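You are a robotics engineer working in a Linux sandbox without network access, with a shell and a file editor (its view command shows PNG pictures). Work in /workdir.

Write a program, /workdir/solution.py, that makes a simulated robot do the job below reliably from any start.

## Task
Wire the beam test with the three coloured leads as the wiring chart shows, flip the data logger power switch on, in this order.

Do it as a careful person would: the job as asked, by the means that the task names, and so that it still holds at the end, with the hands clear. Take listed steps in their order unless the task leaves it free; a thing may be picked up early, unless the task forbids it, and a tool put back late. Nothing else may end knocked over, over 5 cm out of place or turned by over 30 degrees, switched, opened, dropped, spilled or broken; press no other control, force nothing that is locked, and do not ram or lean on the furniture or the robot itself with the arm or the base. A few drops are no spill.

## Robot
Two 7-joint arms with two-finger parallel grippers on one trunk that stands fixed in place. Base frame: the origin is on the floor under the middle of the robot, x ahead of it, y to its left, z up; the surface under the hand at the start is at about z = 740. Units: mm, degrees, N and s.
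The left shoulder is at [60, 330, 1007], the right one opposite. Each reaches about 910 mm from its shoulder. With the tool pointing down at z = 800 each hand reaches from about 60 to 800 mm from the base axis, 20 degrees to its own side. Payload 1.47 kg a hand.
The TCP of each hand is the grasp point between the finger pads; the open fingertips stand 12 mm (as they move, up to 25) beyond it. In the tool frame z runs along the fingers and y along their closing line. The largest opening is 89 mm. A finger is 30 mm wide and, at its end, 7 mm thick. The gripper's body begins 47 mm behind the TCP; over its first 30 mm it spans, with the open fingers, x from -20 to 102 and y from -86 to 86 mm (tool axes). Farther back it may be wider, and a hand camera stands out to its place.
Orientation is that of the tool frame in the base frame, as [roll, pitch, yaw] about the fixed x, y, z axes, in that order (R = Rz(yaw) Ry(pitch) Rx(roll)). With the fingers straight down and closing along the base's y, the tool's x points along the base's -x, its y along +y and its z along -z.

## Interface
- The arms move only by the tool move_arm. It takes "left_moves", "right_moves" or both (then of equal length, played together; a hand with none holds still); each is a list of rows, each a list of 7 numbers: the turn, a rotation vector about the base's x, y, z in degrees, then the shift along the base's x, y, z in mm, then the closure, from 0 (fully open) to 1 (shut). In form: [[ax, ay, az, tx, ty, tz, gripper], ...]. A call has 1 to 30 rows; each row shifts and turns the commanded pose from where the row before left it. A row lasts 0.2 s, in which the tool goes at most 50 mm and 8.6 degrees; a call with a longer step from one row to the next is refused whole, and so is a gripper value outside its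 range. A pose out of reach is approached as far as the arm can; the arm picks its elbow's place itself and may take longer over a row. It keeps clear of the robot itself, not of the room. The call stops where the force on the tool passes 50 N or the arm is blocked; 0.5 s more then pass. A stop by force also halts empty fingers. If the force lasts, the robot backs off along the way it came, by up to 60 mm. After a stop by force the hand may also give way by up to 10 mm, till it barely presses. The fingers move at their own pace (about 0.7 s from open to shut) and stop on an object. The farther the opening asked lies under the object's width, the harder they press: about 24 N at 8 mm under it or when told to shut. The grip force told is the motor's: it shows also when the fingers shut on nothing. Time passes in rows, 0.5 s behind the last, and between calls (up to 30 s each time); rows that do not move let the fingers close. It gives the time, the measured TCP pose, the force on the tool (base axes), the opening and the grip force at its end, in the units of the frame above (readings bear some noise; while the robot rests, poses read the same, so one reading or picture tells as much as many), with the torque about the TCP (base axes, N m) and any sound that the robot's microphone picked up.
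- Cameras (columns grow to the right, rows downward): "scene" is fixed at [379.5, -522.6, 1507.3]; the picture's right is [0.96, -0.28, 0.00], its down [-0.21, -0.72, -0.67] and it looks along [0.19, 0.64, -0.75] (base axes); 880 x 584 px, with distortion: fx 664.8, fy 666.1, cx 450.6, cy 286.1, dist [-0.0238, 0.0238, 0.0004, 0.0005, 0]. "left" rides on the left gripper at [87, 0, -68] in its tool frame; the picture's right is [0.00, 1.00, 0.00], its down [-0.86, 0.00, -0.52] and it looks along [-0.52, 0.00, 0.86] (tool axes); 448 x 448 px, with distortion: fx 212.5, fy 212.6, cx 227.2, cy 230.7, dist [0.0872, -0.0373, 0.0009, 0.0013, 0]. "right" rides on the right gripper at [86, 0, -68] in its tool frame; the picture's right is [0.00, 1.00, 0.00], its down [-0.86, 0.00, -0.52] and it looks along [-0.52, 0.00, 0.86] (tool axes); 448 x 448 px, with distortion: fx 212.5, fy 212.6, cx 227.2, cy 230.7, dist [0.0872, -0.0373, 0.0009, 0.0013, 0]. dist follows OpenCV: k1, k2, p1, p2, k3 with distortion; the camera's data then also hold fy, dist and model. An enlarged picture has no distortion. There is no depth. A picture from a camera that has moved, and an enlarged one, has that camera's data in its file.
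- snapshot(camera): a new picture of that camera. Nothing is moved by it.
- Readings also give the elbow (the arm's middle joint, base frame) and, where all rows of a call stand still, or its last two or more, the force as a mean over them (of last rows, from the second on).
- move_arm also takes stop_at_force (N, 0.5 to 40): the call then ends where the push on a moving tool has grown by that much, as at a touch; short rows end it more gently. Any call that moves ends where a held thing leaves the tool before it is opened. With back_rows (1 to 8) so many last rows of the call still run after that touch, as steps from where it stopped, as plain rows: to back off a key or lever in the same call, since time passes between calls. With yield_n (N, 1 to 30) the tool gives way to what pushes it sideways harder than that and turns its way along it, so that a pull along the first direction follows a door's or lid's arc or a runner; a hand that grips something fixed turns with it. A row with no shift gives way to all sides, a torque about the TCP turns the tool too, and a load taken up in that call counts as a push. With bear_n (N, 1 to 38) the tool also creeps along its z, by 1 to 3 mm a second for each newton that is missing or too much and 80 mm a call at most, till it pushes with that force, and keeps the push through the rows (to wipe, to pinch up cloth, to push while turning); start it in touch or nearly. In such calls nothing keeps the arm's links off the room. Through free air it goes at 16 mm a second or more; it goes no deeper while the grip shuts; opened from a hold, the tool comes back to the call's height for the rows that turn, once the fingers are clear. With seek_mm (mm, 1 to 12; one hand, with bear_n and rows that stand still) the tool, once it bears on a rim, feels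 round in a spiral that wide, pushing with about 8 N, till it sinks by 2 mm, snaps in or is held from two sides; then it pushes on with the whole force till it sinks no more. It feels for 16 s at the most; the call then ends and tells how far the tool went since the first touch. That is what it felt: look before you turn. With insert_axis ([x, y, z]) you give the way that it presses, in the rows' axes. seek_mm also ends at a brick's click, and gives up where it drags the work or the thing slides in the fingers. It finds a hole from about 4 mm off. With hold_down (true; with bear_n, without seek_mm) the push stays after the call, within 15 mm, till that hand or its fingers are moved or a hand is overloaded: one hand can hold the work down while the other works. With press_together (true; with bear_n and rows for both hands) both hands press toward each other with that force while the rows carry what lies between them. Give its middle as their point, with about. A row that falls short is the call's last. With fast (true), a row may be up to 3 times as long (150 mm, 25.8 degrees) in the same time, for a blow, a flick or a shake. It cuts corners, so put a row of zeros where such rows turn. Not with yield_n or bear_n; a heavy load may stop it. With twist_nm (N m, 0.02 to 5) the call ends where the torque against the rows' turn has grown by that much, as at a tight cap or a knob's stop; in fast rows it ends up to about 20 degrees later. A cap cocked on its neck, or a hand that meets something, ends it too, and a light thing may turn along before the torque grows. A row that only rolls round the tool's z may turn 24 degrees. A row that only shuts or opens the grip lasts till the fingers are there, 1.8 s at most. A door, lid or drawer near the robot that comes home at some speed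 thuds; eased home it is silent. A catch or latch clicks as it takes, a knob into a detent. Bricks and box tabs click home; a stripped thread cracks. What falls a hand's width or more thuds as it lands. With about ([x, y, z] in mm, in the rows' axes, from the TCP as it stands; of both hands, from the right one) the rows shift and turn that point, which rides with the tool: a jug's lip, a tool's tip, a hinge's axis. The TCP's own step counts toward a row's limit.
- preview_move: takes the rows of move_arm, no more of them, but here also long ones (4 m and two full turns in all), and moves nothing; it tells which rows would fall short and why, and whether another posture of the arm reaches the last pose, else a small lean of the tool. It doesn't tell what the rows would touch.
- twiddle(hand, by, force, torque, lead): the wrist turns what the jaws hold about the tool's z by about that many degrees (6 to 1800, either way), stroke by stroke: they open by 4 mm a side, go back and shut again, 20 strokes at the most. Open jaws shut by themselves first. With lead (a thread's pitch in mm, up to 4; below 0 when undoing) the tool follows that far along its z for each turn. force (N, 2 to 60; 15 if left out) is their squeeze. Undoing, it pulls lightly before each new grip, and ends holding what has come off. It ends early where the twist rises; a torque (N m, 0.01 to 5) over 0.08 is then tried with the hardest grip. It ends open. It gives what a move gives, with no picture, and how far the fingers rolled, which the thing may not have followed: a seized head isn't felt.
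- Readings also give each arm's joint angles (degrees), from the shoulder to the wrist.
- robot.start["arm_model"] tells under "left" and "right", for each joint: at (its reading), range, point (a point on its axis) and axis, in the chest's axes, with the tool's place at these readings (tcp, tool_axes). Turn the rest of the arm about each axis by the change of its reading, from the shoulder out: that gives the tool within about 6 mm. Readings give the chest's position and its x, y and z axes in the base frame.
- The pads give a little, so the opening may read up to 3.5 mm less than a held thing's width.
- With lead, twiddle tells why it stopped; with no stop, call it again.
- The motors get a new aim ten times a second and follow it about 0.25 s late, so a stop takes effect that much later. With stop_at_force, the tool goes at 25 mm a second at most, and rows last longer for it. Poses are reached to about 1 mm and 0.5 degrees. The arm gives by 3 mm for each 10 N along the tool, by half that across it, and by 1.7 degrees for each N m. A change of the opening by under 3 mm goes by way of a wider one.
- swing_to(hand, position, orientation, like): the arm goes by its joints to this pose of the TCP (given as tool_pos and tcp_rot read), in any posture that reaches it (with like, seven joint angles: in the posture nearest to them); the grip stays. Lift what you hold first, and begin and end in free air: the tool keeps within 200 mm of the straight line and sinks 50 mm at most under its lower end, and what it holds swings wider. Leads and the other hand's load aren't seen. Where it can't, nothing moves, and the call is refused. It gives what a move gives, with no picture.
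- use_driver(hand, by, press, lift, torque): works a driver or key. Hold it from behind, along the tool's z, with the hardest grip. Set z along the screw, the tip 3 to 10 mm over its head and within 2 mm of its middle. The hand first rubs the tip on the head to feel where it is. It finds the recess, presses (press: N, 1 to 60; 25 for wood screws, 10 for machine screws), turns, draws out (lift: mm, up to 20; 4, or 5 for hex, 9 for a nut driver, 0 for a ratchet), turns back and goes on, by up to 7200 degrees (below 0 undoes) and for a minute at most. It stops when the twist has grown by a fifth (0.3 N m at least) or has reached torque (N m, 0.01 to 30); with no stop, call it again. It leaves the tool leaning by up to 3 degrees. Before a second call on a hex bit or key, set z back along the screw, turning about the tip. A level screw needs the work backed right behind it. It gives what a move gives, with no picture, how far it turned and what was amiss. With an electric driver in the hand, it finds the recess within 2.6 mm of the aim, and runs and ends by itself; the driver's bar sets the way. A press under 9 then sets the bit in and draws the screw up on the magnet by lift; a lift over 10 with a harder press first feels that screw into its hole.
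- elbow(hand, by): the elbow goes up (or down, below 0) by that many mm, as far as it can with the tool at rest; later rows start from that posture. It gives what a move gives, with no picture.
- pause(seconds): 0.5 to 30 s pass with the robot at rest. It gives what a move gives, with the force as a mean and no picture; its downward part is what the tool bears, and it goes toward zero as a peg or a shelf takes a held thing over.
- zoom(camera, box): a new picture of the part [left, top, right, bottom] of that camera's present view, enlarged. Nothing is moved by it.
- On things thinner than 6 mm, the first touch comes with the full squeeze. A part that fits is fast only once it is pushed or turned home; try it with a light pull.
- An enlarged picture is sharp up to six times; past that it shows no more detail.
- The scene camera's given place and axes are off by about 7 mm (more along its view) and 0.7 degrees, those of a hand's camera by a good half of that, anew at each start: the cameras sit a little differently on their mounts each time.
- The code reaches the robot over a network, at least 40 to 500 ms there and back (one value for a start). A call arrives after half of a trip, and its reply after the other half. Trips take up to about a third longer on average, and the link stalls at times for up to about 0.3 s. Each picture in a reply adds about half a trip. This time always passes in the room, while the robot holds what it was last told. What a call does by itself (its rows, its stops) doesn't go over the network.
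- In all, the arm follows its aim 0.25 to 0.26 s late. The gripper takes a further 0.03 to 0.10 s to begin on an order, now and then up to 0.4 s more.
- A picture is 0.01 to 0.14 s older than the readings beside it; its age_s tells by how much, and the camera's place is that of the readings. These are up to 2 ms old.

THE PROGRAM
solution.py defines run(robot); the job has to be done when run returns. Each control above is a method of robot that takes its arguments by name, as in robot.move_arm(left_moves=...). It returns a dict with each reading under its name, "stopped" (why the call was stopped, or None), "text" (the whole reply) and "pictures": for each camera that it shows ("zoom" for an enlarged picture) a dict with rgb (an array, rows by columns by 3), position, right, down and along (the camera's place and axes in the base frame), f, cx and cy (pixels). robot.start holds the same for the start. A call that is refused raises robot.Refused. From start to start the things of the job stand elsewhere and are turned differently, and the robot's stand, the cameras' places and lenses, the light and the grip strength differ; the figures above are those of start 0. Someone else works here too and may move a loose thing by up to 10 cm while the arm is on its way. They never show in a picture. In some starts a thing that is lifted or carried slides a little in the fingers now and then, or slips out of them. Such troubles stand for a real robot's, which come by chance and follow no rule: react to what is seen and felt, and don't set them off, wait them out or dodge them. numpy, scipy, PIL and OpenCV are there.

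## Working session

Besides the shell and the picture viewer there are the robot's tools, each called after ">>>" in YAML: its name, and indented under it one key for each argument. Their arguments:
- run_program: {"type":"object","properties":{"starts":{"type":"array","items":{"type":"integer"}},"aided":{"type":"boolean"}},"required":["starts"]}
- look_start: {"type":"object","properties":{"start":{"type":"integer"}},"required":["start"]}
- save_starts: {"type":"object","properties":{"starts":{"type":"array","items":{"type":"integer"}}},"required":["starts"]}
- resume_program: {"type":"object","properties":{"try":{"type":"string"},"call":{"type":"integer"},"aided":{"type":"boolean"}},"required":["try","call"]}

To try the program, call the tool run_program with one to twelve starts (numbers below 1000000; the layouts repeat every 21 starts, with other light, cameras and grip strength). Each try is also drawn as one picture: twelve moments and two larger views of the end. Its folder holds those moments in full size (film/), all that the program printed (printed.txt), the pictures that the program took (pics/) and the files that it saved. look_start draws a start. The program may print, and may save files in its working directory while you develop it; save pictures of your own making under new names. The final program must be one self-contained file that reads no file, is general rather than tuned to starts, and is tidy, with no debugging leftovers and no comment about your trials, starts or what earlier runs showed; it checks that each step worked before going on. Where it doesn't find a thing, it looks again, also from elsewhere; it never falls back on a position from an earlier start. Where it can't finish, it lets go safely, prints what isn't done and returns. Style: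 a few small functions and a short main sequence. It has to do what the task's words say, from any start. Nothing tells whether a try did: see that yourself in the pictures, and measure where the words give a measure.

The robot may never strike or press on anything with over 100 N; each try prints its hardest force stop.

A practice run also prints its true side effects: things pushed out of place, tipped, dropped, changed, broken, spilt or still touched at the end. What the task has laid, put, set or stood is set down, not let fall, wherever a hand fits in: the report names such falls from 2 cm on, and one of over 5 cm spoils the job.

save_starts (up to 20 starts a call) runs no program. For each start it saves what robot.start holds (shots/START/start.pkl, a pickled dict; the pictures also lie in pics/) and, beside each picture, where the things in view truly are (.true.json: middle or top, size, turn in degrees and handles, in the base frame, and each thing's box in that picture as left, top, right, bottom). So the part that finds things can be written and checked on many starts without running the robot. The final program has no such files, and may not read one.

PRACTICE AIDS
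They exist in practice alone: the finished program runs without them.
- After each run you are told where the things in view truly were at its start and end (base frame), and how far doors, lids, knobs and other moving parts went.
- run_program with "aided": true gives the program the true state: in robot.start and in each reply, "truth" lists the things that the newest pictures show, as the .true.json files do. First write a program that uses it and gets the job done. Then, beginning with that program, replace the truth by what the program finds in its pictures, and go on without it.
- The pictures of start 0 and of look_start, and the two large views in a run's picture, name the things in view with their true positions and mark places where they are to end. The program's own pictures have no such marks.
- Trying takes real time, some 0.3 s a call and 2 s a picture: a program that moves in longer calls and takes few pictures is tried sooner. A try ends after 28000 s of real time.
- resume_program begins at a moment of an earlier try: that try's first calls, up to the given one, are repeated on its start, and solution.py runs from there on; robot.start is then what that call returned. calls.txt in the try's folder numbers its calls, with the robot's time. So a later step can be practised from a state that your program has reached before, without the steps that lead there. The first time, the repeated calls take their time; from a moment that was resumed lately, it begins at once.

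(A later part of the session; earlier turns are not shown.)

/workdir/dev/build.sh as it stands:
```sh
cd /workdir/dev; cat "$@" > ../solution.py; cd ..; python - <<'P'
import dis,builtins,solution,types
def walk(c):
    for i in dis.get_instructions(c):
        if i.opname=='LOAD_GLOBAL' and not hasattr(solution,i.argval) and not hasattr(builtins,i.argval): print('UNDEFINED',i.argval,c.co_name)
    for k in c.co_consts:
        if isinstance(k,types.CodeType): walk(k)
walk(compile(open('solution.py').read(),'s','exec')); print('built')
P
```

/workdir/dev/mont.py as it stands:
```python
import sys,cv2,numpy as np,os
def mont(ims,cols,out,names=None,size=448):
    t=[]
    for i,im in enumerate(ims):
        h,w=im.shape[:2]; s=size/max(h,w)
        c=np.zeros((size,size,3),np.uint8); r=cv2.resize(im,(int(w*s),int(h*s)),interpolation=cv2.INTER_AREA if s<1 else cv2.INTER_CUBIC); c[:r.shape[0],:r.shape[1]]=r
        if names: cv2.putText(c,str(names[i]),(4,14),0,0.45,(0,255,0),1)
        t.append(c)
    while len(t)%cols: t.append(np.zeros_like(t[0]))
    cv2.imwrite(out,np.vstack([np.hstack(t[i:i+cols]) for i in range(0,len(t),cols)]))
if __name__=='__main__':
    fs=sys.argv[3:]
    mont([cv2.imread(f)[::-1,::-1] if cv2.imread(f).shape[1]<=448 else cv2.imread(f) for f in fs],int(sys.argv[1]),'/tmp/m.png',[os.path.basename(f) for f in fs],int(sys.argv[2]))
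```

>>> run_program:
  starts: [10501,20002,30011,40020,50029,60038,70047,80056,90065,100074,110087,120096]

```text
start 10501: the program ran to its end; ended at 530 s after 282 calls; force stops 0; side effects: none; picture: runs/020_start10501/film.png
truly, at the start (base frame, mm): red signal lead middle [625.0, 185.0, 755.0]; red plug middle [637.0, 312.0, 759.0], turned -38.0 degrees; red plug middle [638.0, 58.0, 759.0], turned -142.0 degrees; blue signal lead middle [625.0, -155.0, 755.0]; blue plug middle [637.0, -28.0, 759.0], turned -38.0 degrees; blue plug middle [638.0, -282.0, 759.0], turned -142.0 degrees; yellow signal lead middle [546.0, 12.0, 754.0]; yellow plug middle [555.0, 261.0, 759.0], turned 0.0 degrees; yellow plug middle [555.0, -231.0, 759.0], turned 180.0 degrees; data logger power switch middle [686.0, -245.0, 783.0], turned to -0.0 degrees (shut 0.0, open 44.0); beam test board middle [640.0, 15.0, 813.0], turned -90.0 degrees
truly, at the end (base frame, mm): red signal lead middle [661.0, 140.0, 777.0]; red plug middle [697.0, 195.0, 794.0], turned -90.0 degrees; red plug middle [697.0, 81.0, 794.0], turned -90.0 degrees; blue signal lead middle [655.0, -65.0, 778.0]; blue plug middle [697.0, 9.0, 794.0], turned -90.0 degrees; blue plug middle [696.0, -140.0, 794.0], turned -90.0 degrees; yellow signal lead middle [601.0, 86.0, 770.0]; yellow plug middle [697.0, 275.0, 794.0], turned -90.0 degrees; yellow plug middle [697.0, -90.0, 794.0], turned -90.0 degrees; data logger power switch middle [686.0, -257.0, 783.0], turned to 44.0 degrees (shut 0.0, open 44.0); beam test board middle [641.0, 15.0, 813.0], turned -90.0 degrees; folded blue t-shirt middle [842.0, -449.0, 779.0], turned 91.0 degrees; green t-shirt middle [860.0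, -449.0, 801.0], its own corners (two of the hem, then the upper outer ends) [[740.0, -473.0, 802.0], [742.0, -408.0, 799.0], [828.0, -379.0, 799.0], [827.0, -522.0, 801.0]], the middle of its top edge [734.0, -452.0, 797.0], 27% lying open
truly, parts that move: data logger power switch turns from 0 (shut) to 44 (open) degrees: -0 at the start, -0 to 44 on the way, 44 at the end

start 20002: the program ran to its end; ended at 458 s after 288 calls; force stops 0; side effects: none; picture: runs/020_start20002/film.png
truly, at the start (base frame, mm): red signal lead middle [625.0, 135.0, 755.0]; red plug middle [637.0, 262.0, 759.0], turned -38.0 degrees; red plug middle [638.0, 8.0, 759.0], turned -142.0 degrees; blue signal lead middle [625.0, -205.0, 755.0]; blue plug middle [637.0, -78.0, 759.0], turned -38.0 degrees; blue plug middle [638.0, -332.0, 759.0], turned -142.0 degrees; yellow signal lead middle [546.0, -38.0, 754.0]; yellow plug middle [555.0, 211.0, 759.0], turned 0.0 degrees; yellow plug middle [555.0, -281.0, 759.0], turned 180.0 degrees; data logger power switch middle [686.0, -295.0, 783.0], turned to -0.0 degrees (shut 0.0, open 44.0); beam test board middle [640.0, -35.0, 813.0], turned -90.0 degrees
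truly, at the end (base frame, mm): red signal lead middle [661.0, 91.0, 776.0]; red plug middle [698.0, 145.0, 794.0], turned -90.0 degrees; red plug middle [698.0, 31.0, 794.0], turned -90.0 degrees; blue signal lead middle [656.0, -116.0, 780.0]; blue plug middle [697.0, -41.0, 794.0], turned -90.0 degrees; blue plug middle [695.0, -190.0, 794.0], turned -90.0 degrees; yellow signal lead middle [602.0, 36.0, 770.0]; yellow plug middle [698.0, 225.0, 794.0], turned -90.0 degrees; yellow plug middle [697.0, -140.0, 794.0], turned -90.0 degrees; data logger power switch middle [686.0, -306.0, 783.0], turned to 44.0 degrees (shut 0.0, open 44.0); beam test board middle [641.0, -35.0, 813.0], turned -90.0 degrees
truly, parts that move: data logger power switch turns from 0 (shut) to 44 (open) degrees: -0 at the start, -0 to 44 on the way, 44 at the end

start 30011: the program ran to its end; ended at 513 s after 287 calls; force stops 0; side effects: none; picture: runs/020_start30011/film.png
truly, at the start (base frame, mm): red signal lead middle [625.0, 235.0, 755.0]; red plug middle [637.0, 362.0, 759.0], turned -38.0 degrees; red plug middle [638.0, 108.0, 759.0], turned -142.0 degrees; blue signal lead middle [625.0, -105.0, 755.0]; blue plug middle [637.0, 22.0, 759.0], turned -38.0 degrees; blue plug middle [638.0, -232.0, 759.0], turned -142.0 degrees; yellow signal lead middle [546.0, 62.0, 754.0]; yellow plug middle [555.0, 311.0, 759.0], turned 0.0 degrees; yellow plug middle [555.0, -181.0, 759.0], turned 180.0 degrees; data logger power switch middle [686.0, -195.0, 783.0], turned to -0.0 degrees (shut 0.0, open 44.0)
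truly, at the end (base frame, mm): red signal lead middle [660.0, 190.0, 777.0]; red plug middle [696.0, 245.0, 794.0], turned -90.0 degrees; red plug middle [696.0, 131.0, 794.0], turned -90.0 degrees; blue signal lead middle [656.0, -15.0, 781.0]; blue plug middle [696.0, 59.0, 794.0], turned -90.0 degrees; blue plug middle [696.0, -90.0, 794.0], turned -90.0 degrees; yellow signal lead middle [600.0, 136.0, 770.0]; yellow plug middle [696.0, 325.0, 794.0], turned -90.0 degrees; yellow plug middle [696.0, -40.0, 794.0], turned -90.0 degrees; data logger power switch middle [686.0, -207.0, 783.0], turned to 44.0 degrees (shut 0.0, open 44.0); beam test board middle [640.0, 65.0, 813.0], turned -90.0 degrees; folded blue t-shirt middle [842.0, -399.0, 779.0], turned 91.0 degrees; green t-shirt middle [860.0, -399.0, 801.0], its own corners (two of the hem, then the upper outer ends) [[740.0, -423.0, 802.0], [742.0, -358.0, 799.0], [828.0, -329.0, 799.0], [827.0, -472.0, 801.0]], the middle of its top edge [734.0, -402.0, 797.0], 27% lying open; folded blue t-shirt middle [849.0, -404.0, 758.0], turned 89.0 degrees; shirt board middle [845.0, -400.0, 744.0], turned -90.0 degrees
truly, parts that move: data logger power switch turns from 0 (shut) to 44 (open) degrees: -0 at the start, -0 to 44 on the way, 44 at the end

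start 40020: the program ran to its end; ended at 445 s after 294 calls; force stops 0; side effects: none; picture: runs/020_start40020/film.png
truly, at the start (base frame, mm): red signal lead middle [625.0, 185.0, 755.0]; red plug middle [637.0, 312.0, 759.0], turned -38.0 degrees; red plug middle [638.0, 58.0, 759.0], turned -142.0 degrees; blue signal lead middle [625.0, -155.0, 755.0]; blue plug middle [637.0, -28.0, 759.0], turned -38.0 degrees; blue plug middle [638.0, -282.0, 759.0], turned -142.0 degrees; yellow signal lead middle [546.0, 12.0, 754.0]; yellow plug middle [555.0, 261.0, 759.0], turned 0.0 degrees; yellow plug middle [555.0, -231.0, 759.0], turned 180.0 degrees; data logger power switch middle [686.0, -245.0, 783.0], turned to -0.0 degrees (shut 0.0, open 44.0)
truly, at the end (base frame, mm): red signal lead middle [660.0, 140.0, 776.0]; red plug middle [696.0, 195.0, 794.0], turned -90.0 degrees; red plug middle [696.0, 81.0, 794.0], turned -90.0 degrees; blue signal lead middle [656.0, -66.0, 782.0]; blue plug middle [696.0, 9.0, 794.0], turned -90.0 degrees; blue plug middle [696.0, -140.0, 794.0], turned -90.0 degrees; yellow signal lead middle [600.0, 85.0, 770.0]; yellow plug middle [696.0, 275.0, 794.0], turned -90.0 degrees; yellow plug middle [696.0, -90.0, 794.0], turned -90.0 degrees; data logger power switch middle [686.0, -257.0, 783.0], turned to 44.0 degrees (shut 0.0, open 44.0); beam test board middle [640.0, 15.0, 813.0], turned -90.0 degrees; folded blue t-shirt middle [842.0, -449.0, 779.0], turned 91.0 degrees; green t-shirt middle [860.0, -449.0, 801.0], its own corners (two of the hem, then the upper outer ends) [[740.0, -473.0, 802.0], [742.0, -408.0, 799.0], [828.0, -379.0, 799.0], [827.0, -522.0, 801.0]], the middle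 of its top edge [734.0, -452.0, 797.0], 27% lying open
truly, parts that move: data logger power switch turns from 0 (shut) to 44 (open) degrees: -0 at the start, -0 to 44 on the way, 44 at the end

start 50029: the program ran to its end; ended at 504 s after 282 calls; force stops 0; side effects: none; picture: runs/020_start50029/film.png
truly, at the start (base frame, mm): red signal lead middle [630.0, 132.0, 755.0]; red plug middle [642.0, 259.0, 759.0], turned -38.0 degrees; red plug middle [642.0, 6.0, 759.0], turned -142.0 degrees; blue signal lead middle [630.0, -208.0, 755.0]; blue plug middle [642.0, -81.0, 759.0], turned -38.0 degrees; blue plug middle [643.0, -334.0, 759.0], turned -142.0 degrees; yellow signal lead middle [550.0, -41.0, 754.0]; yellow plug middle [559.0, 208.0, 759.0], turned 0.0 degrees; yellow plug middle [560.0, -284.0, 759.0], turned -180.0 degrees; data logger power switch middle [691.0, -298.0, 783.0], turned to -0.0 degrees (shut 0.0, open 44.0)
truly, at the end (base frame, mm): red signal lead middle [665.0, 87.0, 776.0]; red plug middle [701.0, 143.0, 794.0], turned -90.0 degrees; red plug middle [701.0, 28.0, 794.0], turned -90.0 degrees; blue signal lead middle [660.0, -119.0, 779.0]; blue plug middle [701.0, -43.0, 794.0], turned -90.0 degrees; blue plug middle [701.0, -193.0, 794.0], turned -90.0 degrees; yellow signal lead middle [606.0, 33.0, 770.0]; yellow plug middle [702.0, 222.0, 794.0], turned -90.0 degrees; yellow plug middle [701.0, -142.0, 794.0], turned -90.0 degrees; data logger power switch middle [692.0, -309.0, 783.0], turned to 44.0 degrees (shut 0.0, open 44.0); beam test board middle [645.0, -37.0, 813.0], turned -90.0 degrees
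truly, parts that move: data logger power switch turns from 0 (shut) to 44 (open) degrees: -0 at the start, -0 to 44 on the way, 44 at the end

start 60038: the program ran to its end; ended at 434 s after 283 calls; force stops 0; side effects: none; picture: runs/020_start60038/film.png
truly, at the start (base frame, mm): red signal lead middle [625.0, 135.0, 755.0]; red plug middle [637.0, 262.0, 759.0], turned -38.0 degrees; red plug middle [638.0, 8.0, 759.0], turned -142.0 degrees; blue signal lead middle [625.0, -205.0, 755.0]; blue plug middle [637.0, -78.0, 759.0], turned -38.0 degrees; blue plug middle [638.0, -332.0, 759.0], turned -142.0 degrees; yellow signal lead middle [546.0, -38.0, 754.0]; yellow plug middle [555.0, 211.0, 759.0], turned 0.0 degrees; yellow plug middle [555.0, -281.0, 759.0], turned 180.0 degrees; data logger power switch middle [686.0, -295.0, 783.0], turned to -0.0 degrees (shut 0.0, open 44.0)
truly, at the end (base frame, mm): red signal lead middle [661.0, 90.0, 777.0]; red plug middle [697.0, 145.0, 794.0], turned -90.0 degrees; red plug middle [696.0, 31.0, 794.0], turned -90.0 degrees; blue signal lead middle [655.0, -116.0, 781.0]; blue plug middle [696.0, -41.0, 794.0], turned -90.0 degrees; blue plug middle [695.0, -190.0, 794.0], turned -90.0 degrees; yellow signal lead middle [601.0, 36.0, 770.0]; yellow plug middle [697.0, 225.0, 794.0], turned -90.0 degrees; yellow plug middle [696.0, -140.0, 794.0], turned -90.0 degrees; data logger power switch middle [686.0, -307.0, 783.0], turned to 44.0 degrees (shut 0.0, open 44.0); beam test board middle [640.0, -35.0, 813.0], turned -90.0 degrees
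truly, parts that move: data logger power switch turns from 0 (shut) to 44 (open) degrees: -0 at the start, -0 to 44 on the way, 44 at the end

start 70047: the program ran to its end; ended at 519 s after 285 calls; force stops 0; side effects: none; picture: runs/020_start70047/film.png
truly, at the start (base frame, mm): red signal lead middle [630.0, 294.0, 755.0]; red plug middle [644.0, 420.0, 759.0], turned -39.0 degrees; red plug middle [640.0, 167.0, 759.0], turned -142.0 degrees; blue signal lead middle [624.0, -46.0, 755.0]; blue plug middle [639.0, 81.0, 759.0], turned -39.0 degrees; blue plug middle [635.0, -173.0, 759.0], turned -142.0 degrees; yellow signal lead middle [547.0, 122.0, 754.0]; yellow plug middle [560.0, 371.0, 759.0], turned -1.0 degrees; yellow plug middle [553.0, -121.0, 759.0], turned 179.0 degrees; data logger power switch middle [684.0, -137.0, 783.0], turned to -0.0 degrees (shut 0.0, open 44.0)
truly, at the end (base frame, mm): red signal lead middle [664.0, 248.0, 777.0]; red plug middle [701.0, 303.0, 794.0], turned -91.0 degrees; red plug middle [698.0, 189.0, 794.0], turned -91.0 degrees; blue signal lead middle [655.0, 43.0, 779.0]; blue plug middle [698.0, 117.0, 794.0], turned -91.0 degrees; blue plug middle [695.0, -32.0, 794.0], turned -91.0 degrees; yellow signal lead middle [604.0, 194.0, 770.0]; yellow plug middle [702.0, 383.0, 794.0], turned -91.0 degrees; yellow plug middle [696.0, 18.0, 794.0], turned -91.0 degrees; data logger power switch middle [684.0, -149.0, 783.0], turned to 44.0 degrees (shut 0.0, open 44.0); beam test board middle [642.0, 124.0, 813.0], turned -91.0 degrees; folded blue t-shirt middle [842.0, -349.0, 779.0], turned 91.0 degrees; green t-shirt middle [860.0, -349.0, 801.0], its own corners (two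 of the hem, then the upper outer ends) [[740.0, -373.0, 802.0], [742.0, -308.0, 799.0], [828.0, -279.0, 799.0], [827.0, -422.0, 801.0]], the middle of its top edge [734.0, -352.0, 797.0], 27% lying open; folded blue t-shirt middle [849.0, -354.0, 758.0], turned 89.0 degrees; shirt board middle [845.0, -350.0, 744.0], turned -90.0 degrees
truly, parts that move: data logger power switch turns from 0 (shut) to 44 (open) degrees: -0 at the start, -0 to 44 on the way, 44 at the end

start 80056: the program ran to its end; ended at 491 s after 284 calls; force stops 0; side effects: none; picture: runs/020_start80056/film.png
truly, at the start (base frame, mm): red signal lead middle [616.0, 236.0, 755.0]; red plug middle [628.0, 363.0, 759.0], turned -38.0 degrees; red plug middle [629.0, 110.0, 759.0], turned -142.0 degrees; blue signal lead middle [617.0, -104.0, 755.0]; blue plug middle [629.0, 23.0, 759.0], turned -38.0 degrees; blue plug middle [629.0, -230.0, 759.0], turned -142.0 degrees; yellow signal lead middle [537.0, 63.0, 754.0]; yellow plug middle [546.0, 312.0, 759.0], turned 0.0 degrees; yellow plug middle [547.0, -180.0, 759.0], turned -180.0 degrees; data logger power switch middle [678.0, -194.0, 783.0], turned to -0.0 degrees (shut 0.0, open 44.0); beam test board middle [631.0, 66.0, 813.0], turned -90.0 degrees; folded blue t-shirt middle [842.0, -399.0, 779.0], turned 91.0 degrees; green t-shirt middle [860.0, -399.0, 801.0], its own corners (two of the hem, then the upper outer ends) [[740.0, -423.0, 802.0], [742.0, -358.0, 799.0], [828.0, -329.0, 799.0], [827.0, -472.0, 801.0]], the middle of its top edge [734.0, -402.0, 797.0], 27% lying open
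truly, at the end (base frame, mm): red signal lead middle [651.0, 191.0, 778.0]; red plug middle [687.0, 247.0, 794.0], turned -90.0 degrees; red plug middle [687.0, 132.0, 794.0], turned -90.0 degrees; blue signal lead middle [646.0, -15.0, 779.0]; blue plug middle [688.0, 61.0, 794.0], turned -90.0 degrees; blue plug middle [687.0, -89.0, 794.0], turned -90.0 degrees; yellow signal lead middle [592.0, 137.0, 770.0]; yellow plug middle [687.0, 327.0, 794.0], turned -90.0 degrees; yellow plug middle [688.0, -38.0, 794.0], turned -90.0 degrees; data logger power switch middle [678.0, -205.0, 783.0], turned to 44.0 degrees (shut 0.0, open 44.0); beam test board middle [632.0, 66.0, 813.0], turned -90.0 degrees; folded blue t-shirt middle [842.0, -399.0, 779.0], turned 91.0 degrees; green t-shirt middle [860.0, -399.0, 801.0], its own corners (two of the hem, then the upper outer ends) [[740.0, -423.0, 802.0], [742.0, -358.0, 799.0], [828.0, -329.0, 799.0], [827.0, -472.0, 801.0]], the middle of its top edge [734.0, -402.0, 797.0], 27% lying open; folded blue t-shirt middle [849.0, -404.0, 758.0], turned 89.0 degrees
truly, parts that move: data logger power switch turns from 0 (shut) to 44 (open) degrees: -0 at the start, -0 to 44 on the way, 44 at the end

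start 90065: the program ran to its end; ended at 492 s after 283 calls; force stops 0; side effects: none; picture: runs/020_start90065/film.png
truly, at the start (base frame, mm): red signal lead middle [625.0, 285.0, 755.0]; red plug middle [637.0, 412.0, 759.0], turned -38.0 degrees; red plug middle [638.0, 158.0, 759.0], turned -142.0 degrees; blue signal lead middle [625.0, -55.0, 755.0]; blue plug middle [637.0, 72.0, 759.0], turned -38.0 degrees; blue plug middle [638.0, -182.0, 759.0], turned -142.0 degrees; yellow signal lead middle [546.0, 112.0, 754.0]; yellow plug middle [555.0, 361.0, 759.0], turned 0.0 degrees; yellow plug middle [555.0, -131.0, 759.0], turned 180.0 degrees; data logger power switch middle [686.0, -145.0, 783.0], turned to -0.0 degrees (shut 0.0, open 44.0); beam test board middle [640.0, 115.0, 813.0], turned -90.0 degrees
truly, at the end (base frame, mm): red signal lead middle [660.0, 240.0, 776.0]; red plug middle [696.0, 295.0, 794.0], turned -90.0 degrees; red plug middle [696.0, 181.0, 794.0], turned -90.0 degrees; blue signal lead middle [656.0, 34.0, 782.0]; blue plug middle [696.0, 109.0, 794.0], turned -90.0 degrees; blue plug middle [696.0, -40.0, 794.0], turned -90.0 degrees; yellow signal lead middle [600.0, 186.0, 770.0]; yellow plug middle [696.0, 375.0, 794.0], turned -90.0 degrees; yellow plug middle [696.0, 10.0, 794.0], turned -90.0 degrees; data logger power switch middle [686.0, -157.0, 783.0], turned to 44.0 degrees (shut 0.0, open 44.0); beam test board middle [640.0, 115.0, 813.0], turned -90.0 degrees; folded blue t-shirt middle [842.0, -349.0, 779.0], turned 91.0 degrees; green t-shirt middle [860.0, -349.0, 801.0], its own corners (two of the hem, then the upper outer ends) [[740.0, -373.0, 802.0], [742.0, -308.0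, 799.0], [828.0, -279.0, 799.0], [827.0, -422.0, 801.0]], the middle of its top edge [734.0, -352.0, 797.0], 27% lying open; folded blue t-shirt middle [849.0, -354.0, 758.0], turned 89.0 degrees; shirt board middle [845.0, -350.0, 744.0], turned -90.0 degrees
truly, parts that move: data logger power switch turns from 0 (shut) to 44 (open) degrees: -0 at the start, -0 to 44 on the way, 44 at the end

start 100074: the program ran to its end; ended at 497 s after 288 calls; force stops 0; side effects: none; picture: runs/020_start100074/film.png
truly, at the start (base frame, mm): red signal lead middle [628.0, 144.0, 755.0]; red plug middle [643.0, 270.0, 759.0], turned -40.0 degrees; red plug middle [638.0, 17.0, 759.0], turned -143.0 degrees; blue signal lead middle [621.0, -197.0, 755.0]; blue plug middle [636.0, -70.0, 759.0], turned -40.0 degrees; blue plug middle [631.0, -323.0, 759.0], turned -143.0 degrees; yellow signal lead middle [545.0, -28.0, 754.0]; yellow plug middle [560.0, 221.0, 759.0], turned -1.0 degrees; yellow plug middle [549.0, -271.0, 759.0], turned 179.0 degrees; data logger power switch middle [680.0, -288.0, 783.0], turned to -0.0 degrees (shut 0.0, open 44.0); beam test board middle [640.0, -27.0, 813.0], turned -91.0 degrees
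truly, at the end (base frame, mm): red signal lead middle [662.0, 98.0, 777.0]; red plug middle [700.0, 152.0, 794.0], turned -92.0 degrees; red plug middle [697.0, 38.0, 794.0], turned -91.0 degrees; blue signal lead middle [652.0, -108.0, 778.0]; blue plug middle [695.0, -34.0, 794.0], turned -91.0 degrees; blue plug middle [692.0, -183.0, 794.0], turned -91.0 degrees; yellow signal lead middle [601.0, 45.0, 770.0]; yellow plug middle [701.0, 232.0, 794.0], turned -91.0 degrees; yellow plug middle [693.0, -133.0, 794.0], turned -91.0 degrees; data logger power switch middle [680.0, -299.0, 783.0], turned to 44.0 degrees (shut 0.0, open 44.0); beam test board middle [640.0, -27.0, 813.0], turned -91.0 degrees
truly, parts that move: data logger power switch turns from 0 (shut) to 44 (open) degrees: -0 at the start, -0 to 44 on the way, 44 at the end

start 110087: the program ran to its end; ended at 504 s after 284 calls; force stops 0; side effects: none; picture: runs/020_start110087/film.png
truly, at the start (base frame, mm): red signal lead middle [625.0, 185.0, 755.0]; red plug middle [637.0, 312.0, 759.0], turned -38.0 degrees; red plug middle [638.0, 58.0, 759.0], turned -142.0 degrees; blue signal lead middle [625.0, -155.0, 755.0]; blue plug middle [637.0, -28.0, 759.0], turned -38.0 degrees; blue plug middle [638.0, -282.0, 759.0], turned -142.0 degrees; yellow signal lead middle [546.0, 12.0, 754.0]; yellow plug middle [555.0, 261.0, 759.0], turned 0.0 degrees; yellow plug middle [555.0, -231.0, 759.0], turned 180.0 degrees; data logger power switch middle [686.0, -245.0, 783.0], turned to -0.0 degrees (shut 0.0, open 44.0); beam test board middle [640.0, 15.0, 813.0], turned -90.0 degrees
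truly, at the end (base frame, mm): red signal lead middle [660.0, 140.0, 777.0]; red plug middle [696.0, 195.0, 794.0], turned -90.0 degrees; red plug middle [696.0, 81.0, 794.0], turned -90.0 degrees; blue signal lead middle [654.0, -66.0, 778.0]; blue plug middle [696.0, 9.0, 794.0], turned -90.0 degrees; blue plug middle [696.0, -140.0, 794.0], turned -90.0 degrees; yellow signal lead middle [600.0, 85.0, 770.0]; yellow plug middle [695.0, 275.0, 794.0], turned -90.0 degrees; yellow plug middle [696.0, -90.0, 794.0], turned -90.0 degrees; data logger power switch middle [686.0, -257.0, 783.0], turned to 44.0 degrees (shut 0.0, open 44.0); beam test board middle [640.0, 15.0, 813.0], turned -90.0 degrees; folded blue t-shirt middle [842.0, -449.0, 779.0], turned 91.0 degrees; green t-shirt middle [860.0, -449.0, 801.0], its own corners (two of the hem, then the upper outer ends) [[740.0, -473.0, 802.0], [742.0, -408.0, 799.0], [828.0, -379.0, 799.0], [827.0, -522.0, 801.0]], the middle of its top edge [734.0, -452.0, 797.0], 27% lying open
truly, parts that move: data logger power switch turns from 0 (shut) to 44 (open) degrees: -0 at the start, -0 to 44 on the way, 44 at the end

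start 120096: the program ran to its end; ended at 455 s after 282 calls; force stops 0; side effects: none; picture: runs/020_start120096/film.png
truly, at the start (base frame, mm): red signal lead middle [621.0, 238.0, 755.0]; red plug middle [633.0, 365.0, 759.0], turned -38.0 degrees; red plug middle [634.0, 111.0, 759.0], turned -141.0 degrees; blue signal lead middle [622.0, -103.0, 755.0]; blue plug middle [634.0, 25.0, 759.0], turned -38.0 degrees; blue plug middle [635.0, -229.0, 759.0], turned -141.0 degrees; yellow signal lead middle [542.0, 64.0, 754.0]; yellow plug middle [550.0, 313.0, 759.0], turned 0.0 degrees; yellow plug middle [552.0, -179.0, 759.0], turned -180.0 degrees; data logger power switch middle [683.0, -193.0, 783.0], turned to -0.0 degrees (shut 0.0, open 44.0); beam test board middle [636.0, 68.0, 813.0], turned -90.0 degrees
truly, at the end (base frame, mm): red signal lead middle [657.0, 193.0, 776.0]; red plug middle [693.0, 248.0, 794.0], turned -90.0 degrees; red plug middle [693.0, 134.0, 794.0], turned -90.0 degrees; blue signal lead middle [651.0, -13.0, 777.0]; blue plug middle [693.0, 62.0, 794.0], turned -90.0 degrees; blue plug middle [693.0, -87.0, 794.0], turned -90.0 degrees; yellow signal lead middle [596.0, 138.0, 770.0]; yellow plug middle [692.0, 328.0, 794.0], turned -90.0 degrees; yellow plug middle [693.0, -37.0, 794.0], turned -90.0 degrees; data logger power switch middle [684.0, -204.0, 783.0], turned to 44.0 degrees (shut 0.0, open 44.0); beam test board middle [637.0, 68.0, 813.0], turned -90.0 degrees; folded blue t-shirt middle [842.0, -399.0, 779.0], turned 91.0 degrees; green t-shirt middle [860.0, -399.0, 801.0], its own corners (two of the hem, then the upper outer ends) [[740.0, -423.0, 802.0], [742.0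, -358.0, 799.0], [828.0, -329.0, 799.0], [827.0, -472.0, 801.0]], the middle of its top edge [734.0, -402.0, 797.0], 27% lying open; folded blue t-shirt middle [849.0, -404.0, 758.0], turned 89.0 degrees
truly, parts that move: data logger power switch turns from 0 (shut) to 44 (open) degrees: -0 at the start, -0 to 44 on the way, 44 at the end
```

```bash
cd /workdir; wc -c runs/020_*/printed.txt | tail -14; ls runs/020_start10501/pics | grep zoom | head -3; python - <<'E'
import glob,cv2,sys
sys.path.insert(0,'dev')
from mont import mont
ims=[];names=[]
for d in sorted(glob.glob('runs/020_*')):
    f=sorted(glob.glob(d+'/pics/*zoom*.png'))[0]
    ims.append(cv2.imread(f)[::-1,::-1]); names.append(d.split('start')[1])
mont(ims,4,'/tmp/m.png',names,360)
E
```

```text
0 runs/020_start100074/printed.txt
0 runs/020_start10501/printed.txt
0 runs/020_start110087/printed.txt
0 runs/020_start120096/printed.txt
0 runs/020_start20002/printed.txt
0 runs/020_start30011/printed.txt
0 runs/020_start40020/printed.txt
0 runs/020_start50029/printed.txt
0 runs/020_start60038/printed.txt
0 runs/020_start70047/printed.txt
0 runs/020_start80056/printed.txt
0 runs/020_start90065/printed.txt
0 total
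042_zoom.json
042_zoom.png
058_zoom.json
```

View /tmp/m.png

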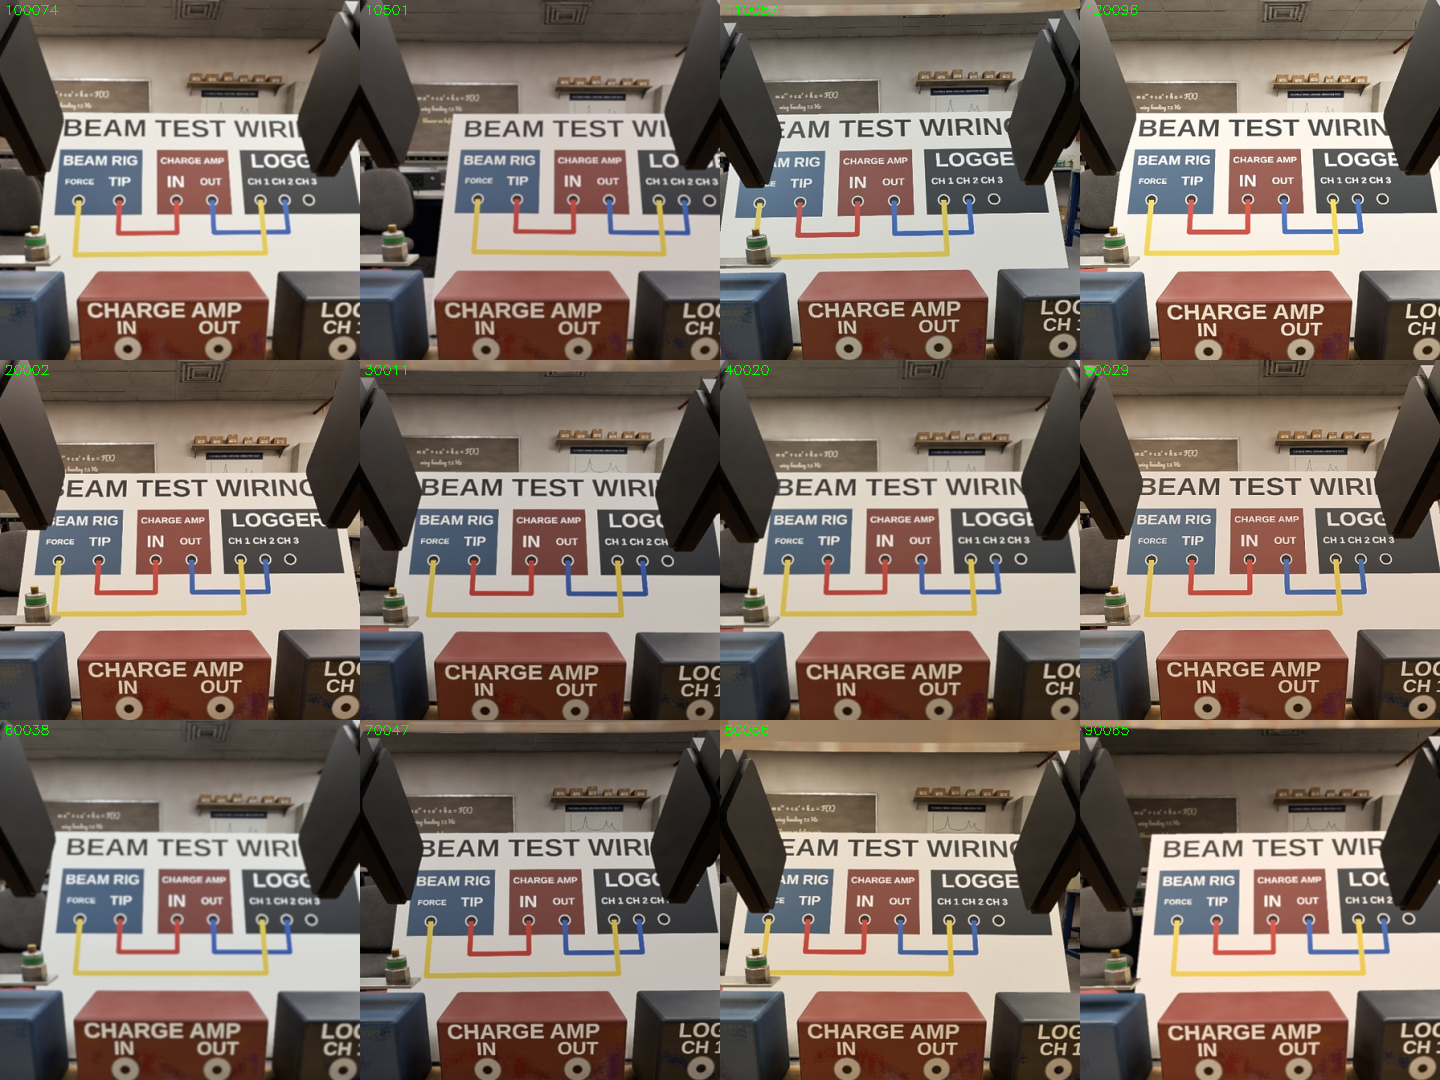

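View /workdir/runs/020_start40020/film.png

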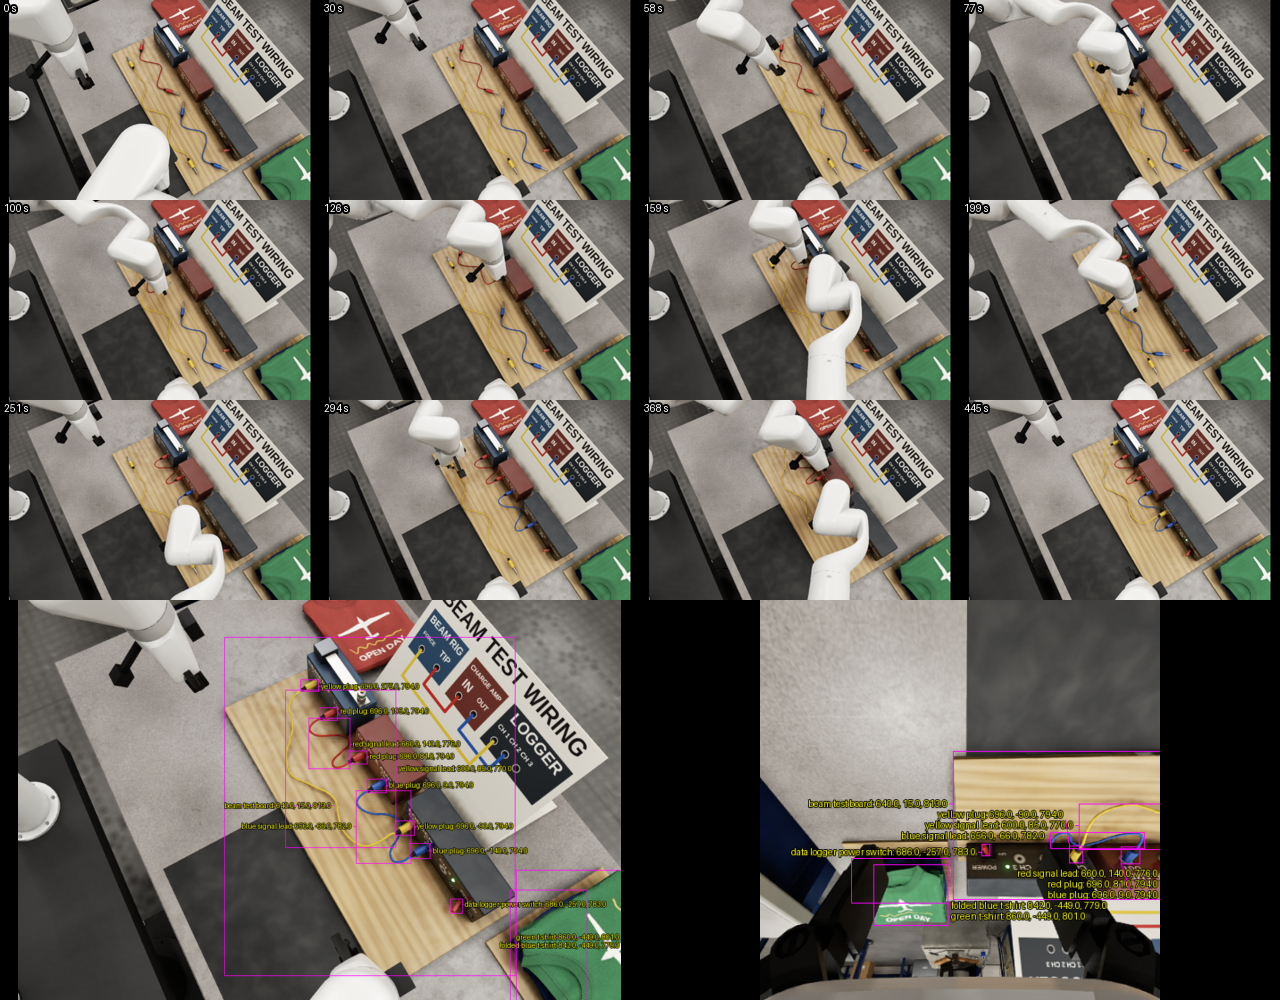

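```bash
cd /workdir/dev && cp ../solution.py final_v4.py && bash build.sh main.py dbg.py fault.py
```

```text
built
```

>>> run_program:
  starts: [9409,6011,9511,9613,9715,9817]
  aided: true

```text
start 9409: the program ran to its end; ended at 587 s after 379 calls; force stops 0; side effects: none; picture: runs/021_start9409/film.png
truly, at the start (base frame, mm): red signal lead middle [625.0, 185.0, 755.0]; red plug middle [637.0, 312.0, 759.0], turned -38.0 degrees; red plug middle [638.0, 58.0, 759.0], turned -142.0 degrees; blue signal lead middle [625.0, -155.0, 755.0]; blue plug middle [637.0, -28.0, 759.0], turned -38.0 degrees; blue plug middle [638.0, -282.0, 759.0], turned -142.0 degrees; yellow signal lead middle [546.0, 12.0, 754.0]; yellow plug middle [555.0, 261.0, 759.0], turned 0.0 degrees; yellow plug middle [555.0, -231.0, 759.0], turned 180.0 degrees; data logger power switch middle [686.0, -245.0, 783.0], turned to -0.0 degrees (shut 0.0, open 44.0)
truly, at the end (base frame, mm): red signal lead middle [667.0, 140.0, 776.0]; red plug middle [703.0, 195.0, 794.0], turned -91.0 degrees; red plug middle [702.0, 81.0, 794.0], turned -91.0 degrees; blue signal lead middle [660.0, -66.0, 781.0]; blue plug middle [701.0, 9.0, 794.0], turned -91.0 degrees; blue plug middle [699.0, -140.0, 794.0], turned -91.0 degrees; yellow signal lead middle [606.0, 87.0, 770.0]; yellow plug middle [704.0, 275.0, 794.0], turned -91.0 degrees; yellow plug middle [700.0, -90.0, 794.0], turned -91.0 degrees; data logger power switch middle [688.0, -257.0, 783.0], turned to 44.0 degrees (shut 0.0, open 44.0); beam test board middle [645.0, 15.0, 813.0], turned -91.0 degrees; folded blue t-shirt middle [842.0, -449.0, 779.0], turned 91.0 degrees; green t-shirt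 middle [860.0, -449.0, 801.0], its own corners (two of the hem, then the upper outer ends) [[740.0, -473.0, 802.0], [742.0, -408.0, 799.0], [828.0, -379.0, 799.0], [827.0, -522.0, 801.0]], the middle of its top edge [734.0, -452.0, 797.0], 27% lying open
truly, parts that move: data logger power switch turns from 0 (shut) to 44 (open) degrees: -0 at the start, -0 to 44 on the way, 44 at the end
                                                                                                                                                                                                                                                                                                                                                                                                                                                                                                                                                                                                                                                                                                                                                                                                                                                                                                                                                                                                                                                                                                                                                                                                                                                                                                                                                                                                                                                                                                                                                                                                                                                                                                                                                                                                                                                                                                                                                                                                                                                                                 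                                                                                                                                                                                                                                                                                                                                                                                                                                                                                                                 .

start 6011: the program ran to its end; ended at 551 s after 371 calls; force stops 0; side effects: none; picture: runs/021_start6011/film.png
truly, at the start (base frame, mm): red signal lead middle [625.0, 185.0, 755.0]; red plug middle [637.0, 312.0, 759.0], turned -38.0 degrees; red plug middle [638.0, 58.0, 759.0], turned -142.0 degrees; blue signal lead middle [625.0, -155.0, 755.0]; blue plug middle [637.0, -28.0, 759.0], turned -38.0 degrees; blue plug middle [638.0, -282.0, 759.0], turned -142.0 degrees; yellow signal lead middle [546.0, 12.0, 754.0]; yellow plug middle [555.0, 261.0, 759.0], turned 0.0 degrees; yellow plug middle [555.0, -231.0, 759.0], turned 180.0 degrees; data logger power switch middle [686.0, -245.0, 783.0], turned to -0.0 degrees (shut 0.0, open 44.0); beam test board middle [640.0, 15.0, 813.0], turned -90.0 degrees; folded blue t-shirt middle [842.0, -449.0, 779.0], turned 91.0 degrees; green t-shirt middle [860.0, -449.0, 801.0], its own corners (two of the hem, then the upper outer ends) [[740.0, -473.0, 802.0], [742.0, -408.0, 799.0], [828.0, -379.0, 799.0], [827.0, -522.0, 801.0]], the middle of its top edge [734.0, -452.0, 797.0], 27% lying open; folded blue t-shirt middle [849.0, -454.0, 758.0], turned 89.0 degrees; shirt board middle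 [845.0, -450.0, 744.0], turned -90.0 degrees
truly, at the end (base frame, mm): red signal lead middle [660.0, 140.0, 776.0]; red plug middle [696.0, 195.0, 794.0], turned -90.0 degrees; red plug middle [696.0, 81.0, 794.0], turned -90.0 degrees; blue signal lead middle [652.0, -67.0, 775.0]; blue plug middle [696.0, 9.0, 794.0], turned -90.0 degrees; blue plug middle [695.0, -140.0, 794.0], turned -90.0 degrees; yellow signal lead middle [600.0, 86.0, 770.0]; yellow plug middle [696.0, 275.0, 794.0], turned -90.0 degrees; yellow plug middle [696.0, -90.0, 794.0], turned -90.0 degrees; data logger power switch middle [686.0, -257.0, 783.0], turned to 44.0 degrees (shut 0.0, open 44.0); beam test board middle [640.0, 15.0, 813.0], turned -90.0 degrees; folded blue t-shirt middle [842.0, -449.0, 779.0], turned 91.0 degrees; green t-shirt middle [860.0, -449.0, 801.0], its own corners (two of the hem, then the upper outer ends) [[740.0, -473.0, 802.0], [742.0, -408.0, 799.0], [828.0, -379.0, 799.0], [827.0, -522.0, 801.0]], the middle of its top edge [734.0, -452.0, 797.0], 27% lying open
truly, parts that move: data logger power switch turns from 0 (shut) to 44 (open) degrees: -0 at the start, -0 to 44 on the way, 44 at the end
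                                                                                                                                                                                                                                                                                                                                                                                                                                                                                                                                                                                                                                                                                                                                                                                                                                                                                                                                                                                                                                                                                                                                                                                                                                                                                                                                                                                                                                                                                                                                                                                                                                                                                                                                                                                                                                                                                                                                                                                                                                                                                                                                                                                                                                                                                                                                                                                                                                                                                                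                                                                                                  .

start 9511: the program ran to its end; ended at 737 s after 393 calls; force stops 0; side effects: none; picture: runs/021_start9511/film.png
truly, at the start (base frame, mm): red signal lead middle [625.0, 135.0, 755.0]; red plug middle [637.0, 262.0, 759.0], turned -38.0 degrees; red plug middle [638.0, 8.0, 759.0], turned -142.0 degrees; blue signal lead middle [625.0, -205.0, 755.0]; blue plug middle [637.0, -78.0, 759.0], turned -38.0 degrees; blue plug middle [638.0, -332.0, 759.0], turned -142.0 degrees; yellow signal lead middle [546.0, -38.0, 754.0]; yellow plug middle [555.0, 211.0, 759.0], turned 0.0 degrees; yellow plug middle [555.0, -281.0, 759.0], turned 180.0 degrees; data logger power switch middle [686.0, -295.0, 783.0], turned to -0.0 degrees (shut 0.0, open 44.0); beam test board middle [640.0, -35.0, 813.0], turned -90.0 degrees
truly, at the end (base frame, mm): red signal lead middle [666.0, 90.0, 778.0]; red plug middle [702.0, 145.0, 794.0], turned -91.0 degrees; red plug middle [701.0, 31.0, 794.0], turned -90.0 degrees; blue signal lead middle [659.0, -116.0, 778.0]; blue plug middle [700.0, -41.0, 794.0], turned -91.0 degrees; blue plug middle [699.0, -190.0, 794.0], turned -90.0 degrees; yellow signal lead middle [605.0, 36.0, 770.0]; yellow plug middle [702.0, 225.0, 794.0], turned -90.0 degrees; yellow plug middle [700.0, -140.0, 794.0], turned -90.0 degrees; data logger power switch middle [689.0, -307.0, 783.0], turned to 44.0 degrees (shut 0.0, open 44.0); beam test board middle [644.0, -35.0, 813.0], turned -90.0 degrees
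truly, parts that move: data logger power switch turns from 0 (shut) to 44 (open) degrees: -0 at the start, -0 to 44 on the way, 44 at the end
                                                                                                                                                                                                                                                                                                                                                                                                                                                                                                                                                                                                                                                                                                                                                                                                                                                                                                                                                                                                                                                                                                                                                                                                                                                                                                                                                                                                                                                                                                                                                                                                                                                                                                                                                                                                                                                                                                                                                                                                                                                                                                                                                                                                                                                                                                                                                 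                                                                                                                                                                                                                                                 .

start 9613: the program ran to its end; ended at 490 s after 328 calls; force stops 0; side effects: none; picture: runs/021_start9613/film.png
truly, at the start (base frame, mm): red signal lead middle [625.0, 185.0, 755.0]; red plug middle [637.0, 312.0, 759.0], turned -38.0 degrees; red plug middle [638.0, 58.0, 759.0], turned -142.0 degrees; blue signal lead middle [625.0, -155.0, 755.0]; blue plug middle [637.0, -28.0, 759.0], turned -38.0 degrees; blue plug middle [638.0, -282.0, 759.0], turned -142.0 degrees; yellow signal lead middle [546.0, 12.0, 754.0]; yellow plug middle [555.0, 261.0, 759.0], turned 0.0 degrees; yellow plug middle [555.0, -231.0, 759.0], turned 180.0 degrees; data logger power switch middle [686.0, -245.0, 783.0], turned to -0.0 degrees (shut 0.0, open 44.0); beam test board middle [640.0, 15.0, 813.0], turned -90.0 degrees
truly, at the end (base frame, mm): red signal lead middle [660.0, 140.0, 777.0]; red plug middle [696.0, 195.0, 794.0], turned -90.0 degrees; red plug middle [696.0, 81.0, 794.0], turned -90.0 degrees; blue signal lead middle [656.0, -66.0, 781.0]; blue plug middle [696.0, 9.0, 794.0], turned -90.0 degrees; blue plug middle [696.0, -140.0, 794.0], turned -90.0 degrees; yellow signal lead middle [600.0, 86.0, 770.0]; yellow plug middle [696.0, 275.0, 794.0], turned -90.0 degrees; yellow plug middle [696.0, -90.0, 794.0], turned -90.0 degrees; data logger power switch middle [686.0, -257.0, 783.0], turned to 44.0 degrees (shut 0.0, open 44.0); beam test board middle [640.0, 15.0, 813.0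], turned -90.0 degrees; folded blue t-shirt middle [842.0, -449.0, 779.0], turned 91.0 degrees; green t-shirt middle [860.0, -449.0, 801.0], its own corners (two of the hem, then the upper outer ends) [[740.0, -473.0, 802.0], [742.0, -408.0, 799.0], [828.0, -379.0, 799.0], [827.0, -522.0, 801.0]], the middle of its top edge [734.0, -452.0, 797.0], 27% lying open
truly, parts that move: data logger power switch turns from 0 (shut) to 44 (open) degrees: -0 at the start, -0 to 44 on the way, 44 at the end
                                                                                                                                                                                                                                                                                                                                                                                                                                                                                                                                                                                                                                                                                                                                                                                                                                                                                                                                                                                                                                                                                                                                                                                                                                                                                                                                                                                                                                                                                                                                                                                                                                                                                                                                                                                                                                                                                                                                                                   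                                                                                                                                                                                                                                                                                                                                                                                                                                                                                                                                                                                                                               .

start 9715: the program ran to its end; ended at 746 s after 454 calls; force stops 0; side effects: none; picture: runs/021_start9715/film.png
truly, at the start (base frame, mm): red signal lead middle [613.0, 284.0, 755.0]; red plug middle [623.0, 412.0, 759.0], turned -38.0 degrees; red plug middle [627.0, 158.0, 759.0], turned -141.0 degrees; blue signal lead middle [618.0, -56.0, 755.0]; blue plug middle [628.0, 72.0, 759.0], turned -38.0 degrees; blue plug middle [633.0, -182.0, 759.0], turned -141.0 degrees; yellow signal lead middle [536.0, 110.0, 754.0]; yellow plug middle [541.0, 359.0, 759.0], turned 1.0 degrees; yellow plug middle [550.0, -133.0, 759.0], turned -179.0 degrees; data logger power switch middle [681.0, -145.0, 783.0], turned to -0.0 degrees (shut 0.0, open 44.0); beam test board middle [630.0, 115.0, 813.0], turned -89.0 degrees
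truly, at the end (base frame, mm): red signal lead middle [669.0, 241.0, 775.0]; red plug middle [706.0, 296.0, 794.0], turned -91.0 degrees; red plug middle [705.0, 182.0, 794.0], turned -91.0 degrees; blue signal lead middle [663.0, 36.0, 784.0]; blue plug middle [703.0, 110.0, 794.0], turned -91.0 degrees; blue plug middle [702.0, -39.0, 794.0], turned -91.0 degrees; yellow signal lead middle [610.0, 188.0, 770.0]; yellow plug middle [708.0, 376.0, 794.0], turned -91.0 degrees; yellow plug middle [703.0, 11.0, 794.0], turned -91.0 degrees; data logger power switch middle [690.0, -156.0, 783.0], turned to 44.0 degrees (shut 0.0, open 44.0); beam test board middle [648.0, 117.0, 813.0], turned -91.0 degrees; folded blue t-shirt middle [842.0, -349.0, 779.0], turned 91.0 degrees; green t-shirt middle [860.0, -349.0, 801.0], its own corners (two of the hem, then the upper outer ends) [[740.0, -373.0, 802.0], [742.0, -308.0, 799.0], [828.0, -279.0, 799.0], [827.0, -422.0, 801.0]], the middle of its top edge [734.0, -352.0, 797.0], 27% lying open; folded blue t-shirt middle [849.0, -354.0, 758.0], turned 89.0 degrees; shirt board middle [845.0, -350.0, 744.0], turned -90.0 degrees
truly, parts that move: data logger power switch turns from 0 (shut) to 44 (open) degrees: -0 at the start, -0 to 44 on the way, 44 at the end
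                                                                                                                                                                                                                                                                                                                                                                                                                                                                                                                                                                                                                                                                                                                                                                                                                                                                                                                                                                                                                                                                                                                                                                                                                                                                                                                                                                                                                                                                                                                                                                                                                                                                                                                                                                                                                                                                                                                                                                                                                                                                                                                                                                                                                                                                                                                                                                                                                                                                                                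                                                                                                  .

start 9817: the program ran to its end; ended at 561 s after 370 calls; force stops 0; side effects: none; picture: runs/021_start9817/film.png
truly, at the start (base frame, mm): red signal lead middle [625.0, 135.0, 755.0]; red plug middle [637.0, 262.0, 759.0], turned -38.0 degrees; red plug middle [638.0, 8.0, 759.0], turned -142.0 degrees; blue signal lead middle [625.0, -205.0, 755.0]; blue plug middle [637.0, -78.0, 759.0], turned -38.0 degrees; blue plug middle [638.0, -332.0, 759.0], turned -142.0 degrees; yellow signal lead middle [546.0, -38.0, 754.0]; yellow plug middle [555.0, 211.0, 759.0], turned 0.0 degrees; yellow plug middle [555.0, -281.0, 759.0], turned 180.0 degrees; data logger power switch middle [686.0, -295.0, 783.0], turned to -0.0 degrees (shut 0.0, open 44.0); folded blue t-shirt middle [842.0, -499.0, 779.0], turned 91.0 degrees; green t-shirt middle [860.0, -499.0, 801.0], its own corners (two of the hem, then the upper outer ends) [[740.0, -523.0, 802.0], [742.0, -458.0, 799.0], [828.0, -429.0, 799.0], [827.0, -572.0, 801.0]], the middle of its top edge [734.0, -502.0, 797.0], 27% lying open; beam test board middle [640.0, -35.0, 813.0], turned -90.0 degrees
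truly, at the end (base frame, mm): red signal lead middle [661.0, 90.0, 779.0]; red plug middle [696.0, 145.0, 794.0], turned -90.0 degrees; red plug middle [698.0, 31.0, 794.0], turned -90.0 degrees; blue signal lead middle [658.0, -116.0, 781.0]; blue plug middle [698.0, -41.0, 794.0], turned -90.0 degrees; blue plug middle [697.0, -190.0, 794.0], turned -90.0 degrees; yellow signal lead middle [602.0, 35.0, 770.0]; yellow plug middle [697.0, 225.0, 794.0], turned -90.0 degrees; yellow plug middle [699.0, -140.0, 794.0], turned -89.0 degrees; data logger power switch middle [690.0, -307.0, 783.0], turned to 44.0 degrees (shut 0.0, open 44.0); beam test board middle [642.0, -36.0, 813.0], turned -90.0 degrees
truly, parts that move: data logger power switch turns from 0 (shut) to 44 (open) degrees: -0 at the start, -0 to 44 on the way, 44 at the end
                                                                                                                                                                                                                                                                                                                                                                                                                                                                                                                                                                                                                                                                                                                                                                                                                                                                                                                                                                                                                                                                                                                                                                                                                                                                                                                                                                                                                                                                                                                                                                                                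                                                                                                                                                                                                                                                                                                                                                                                                                                                                                                                                                                                                                                                                                                                                                                                                                                                                                                                                                                                                  .
```

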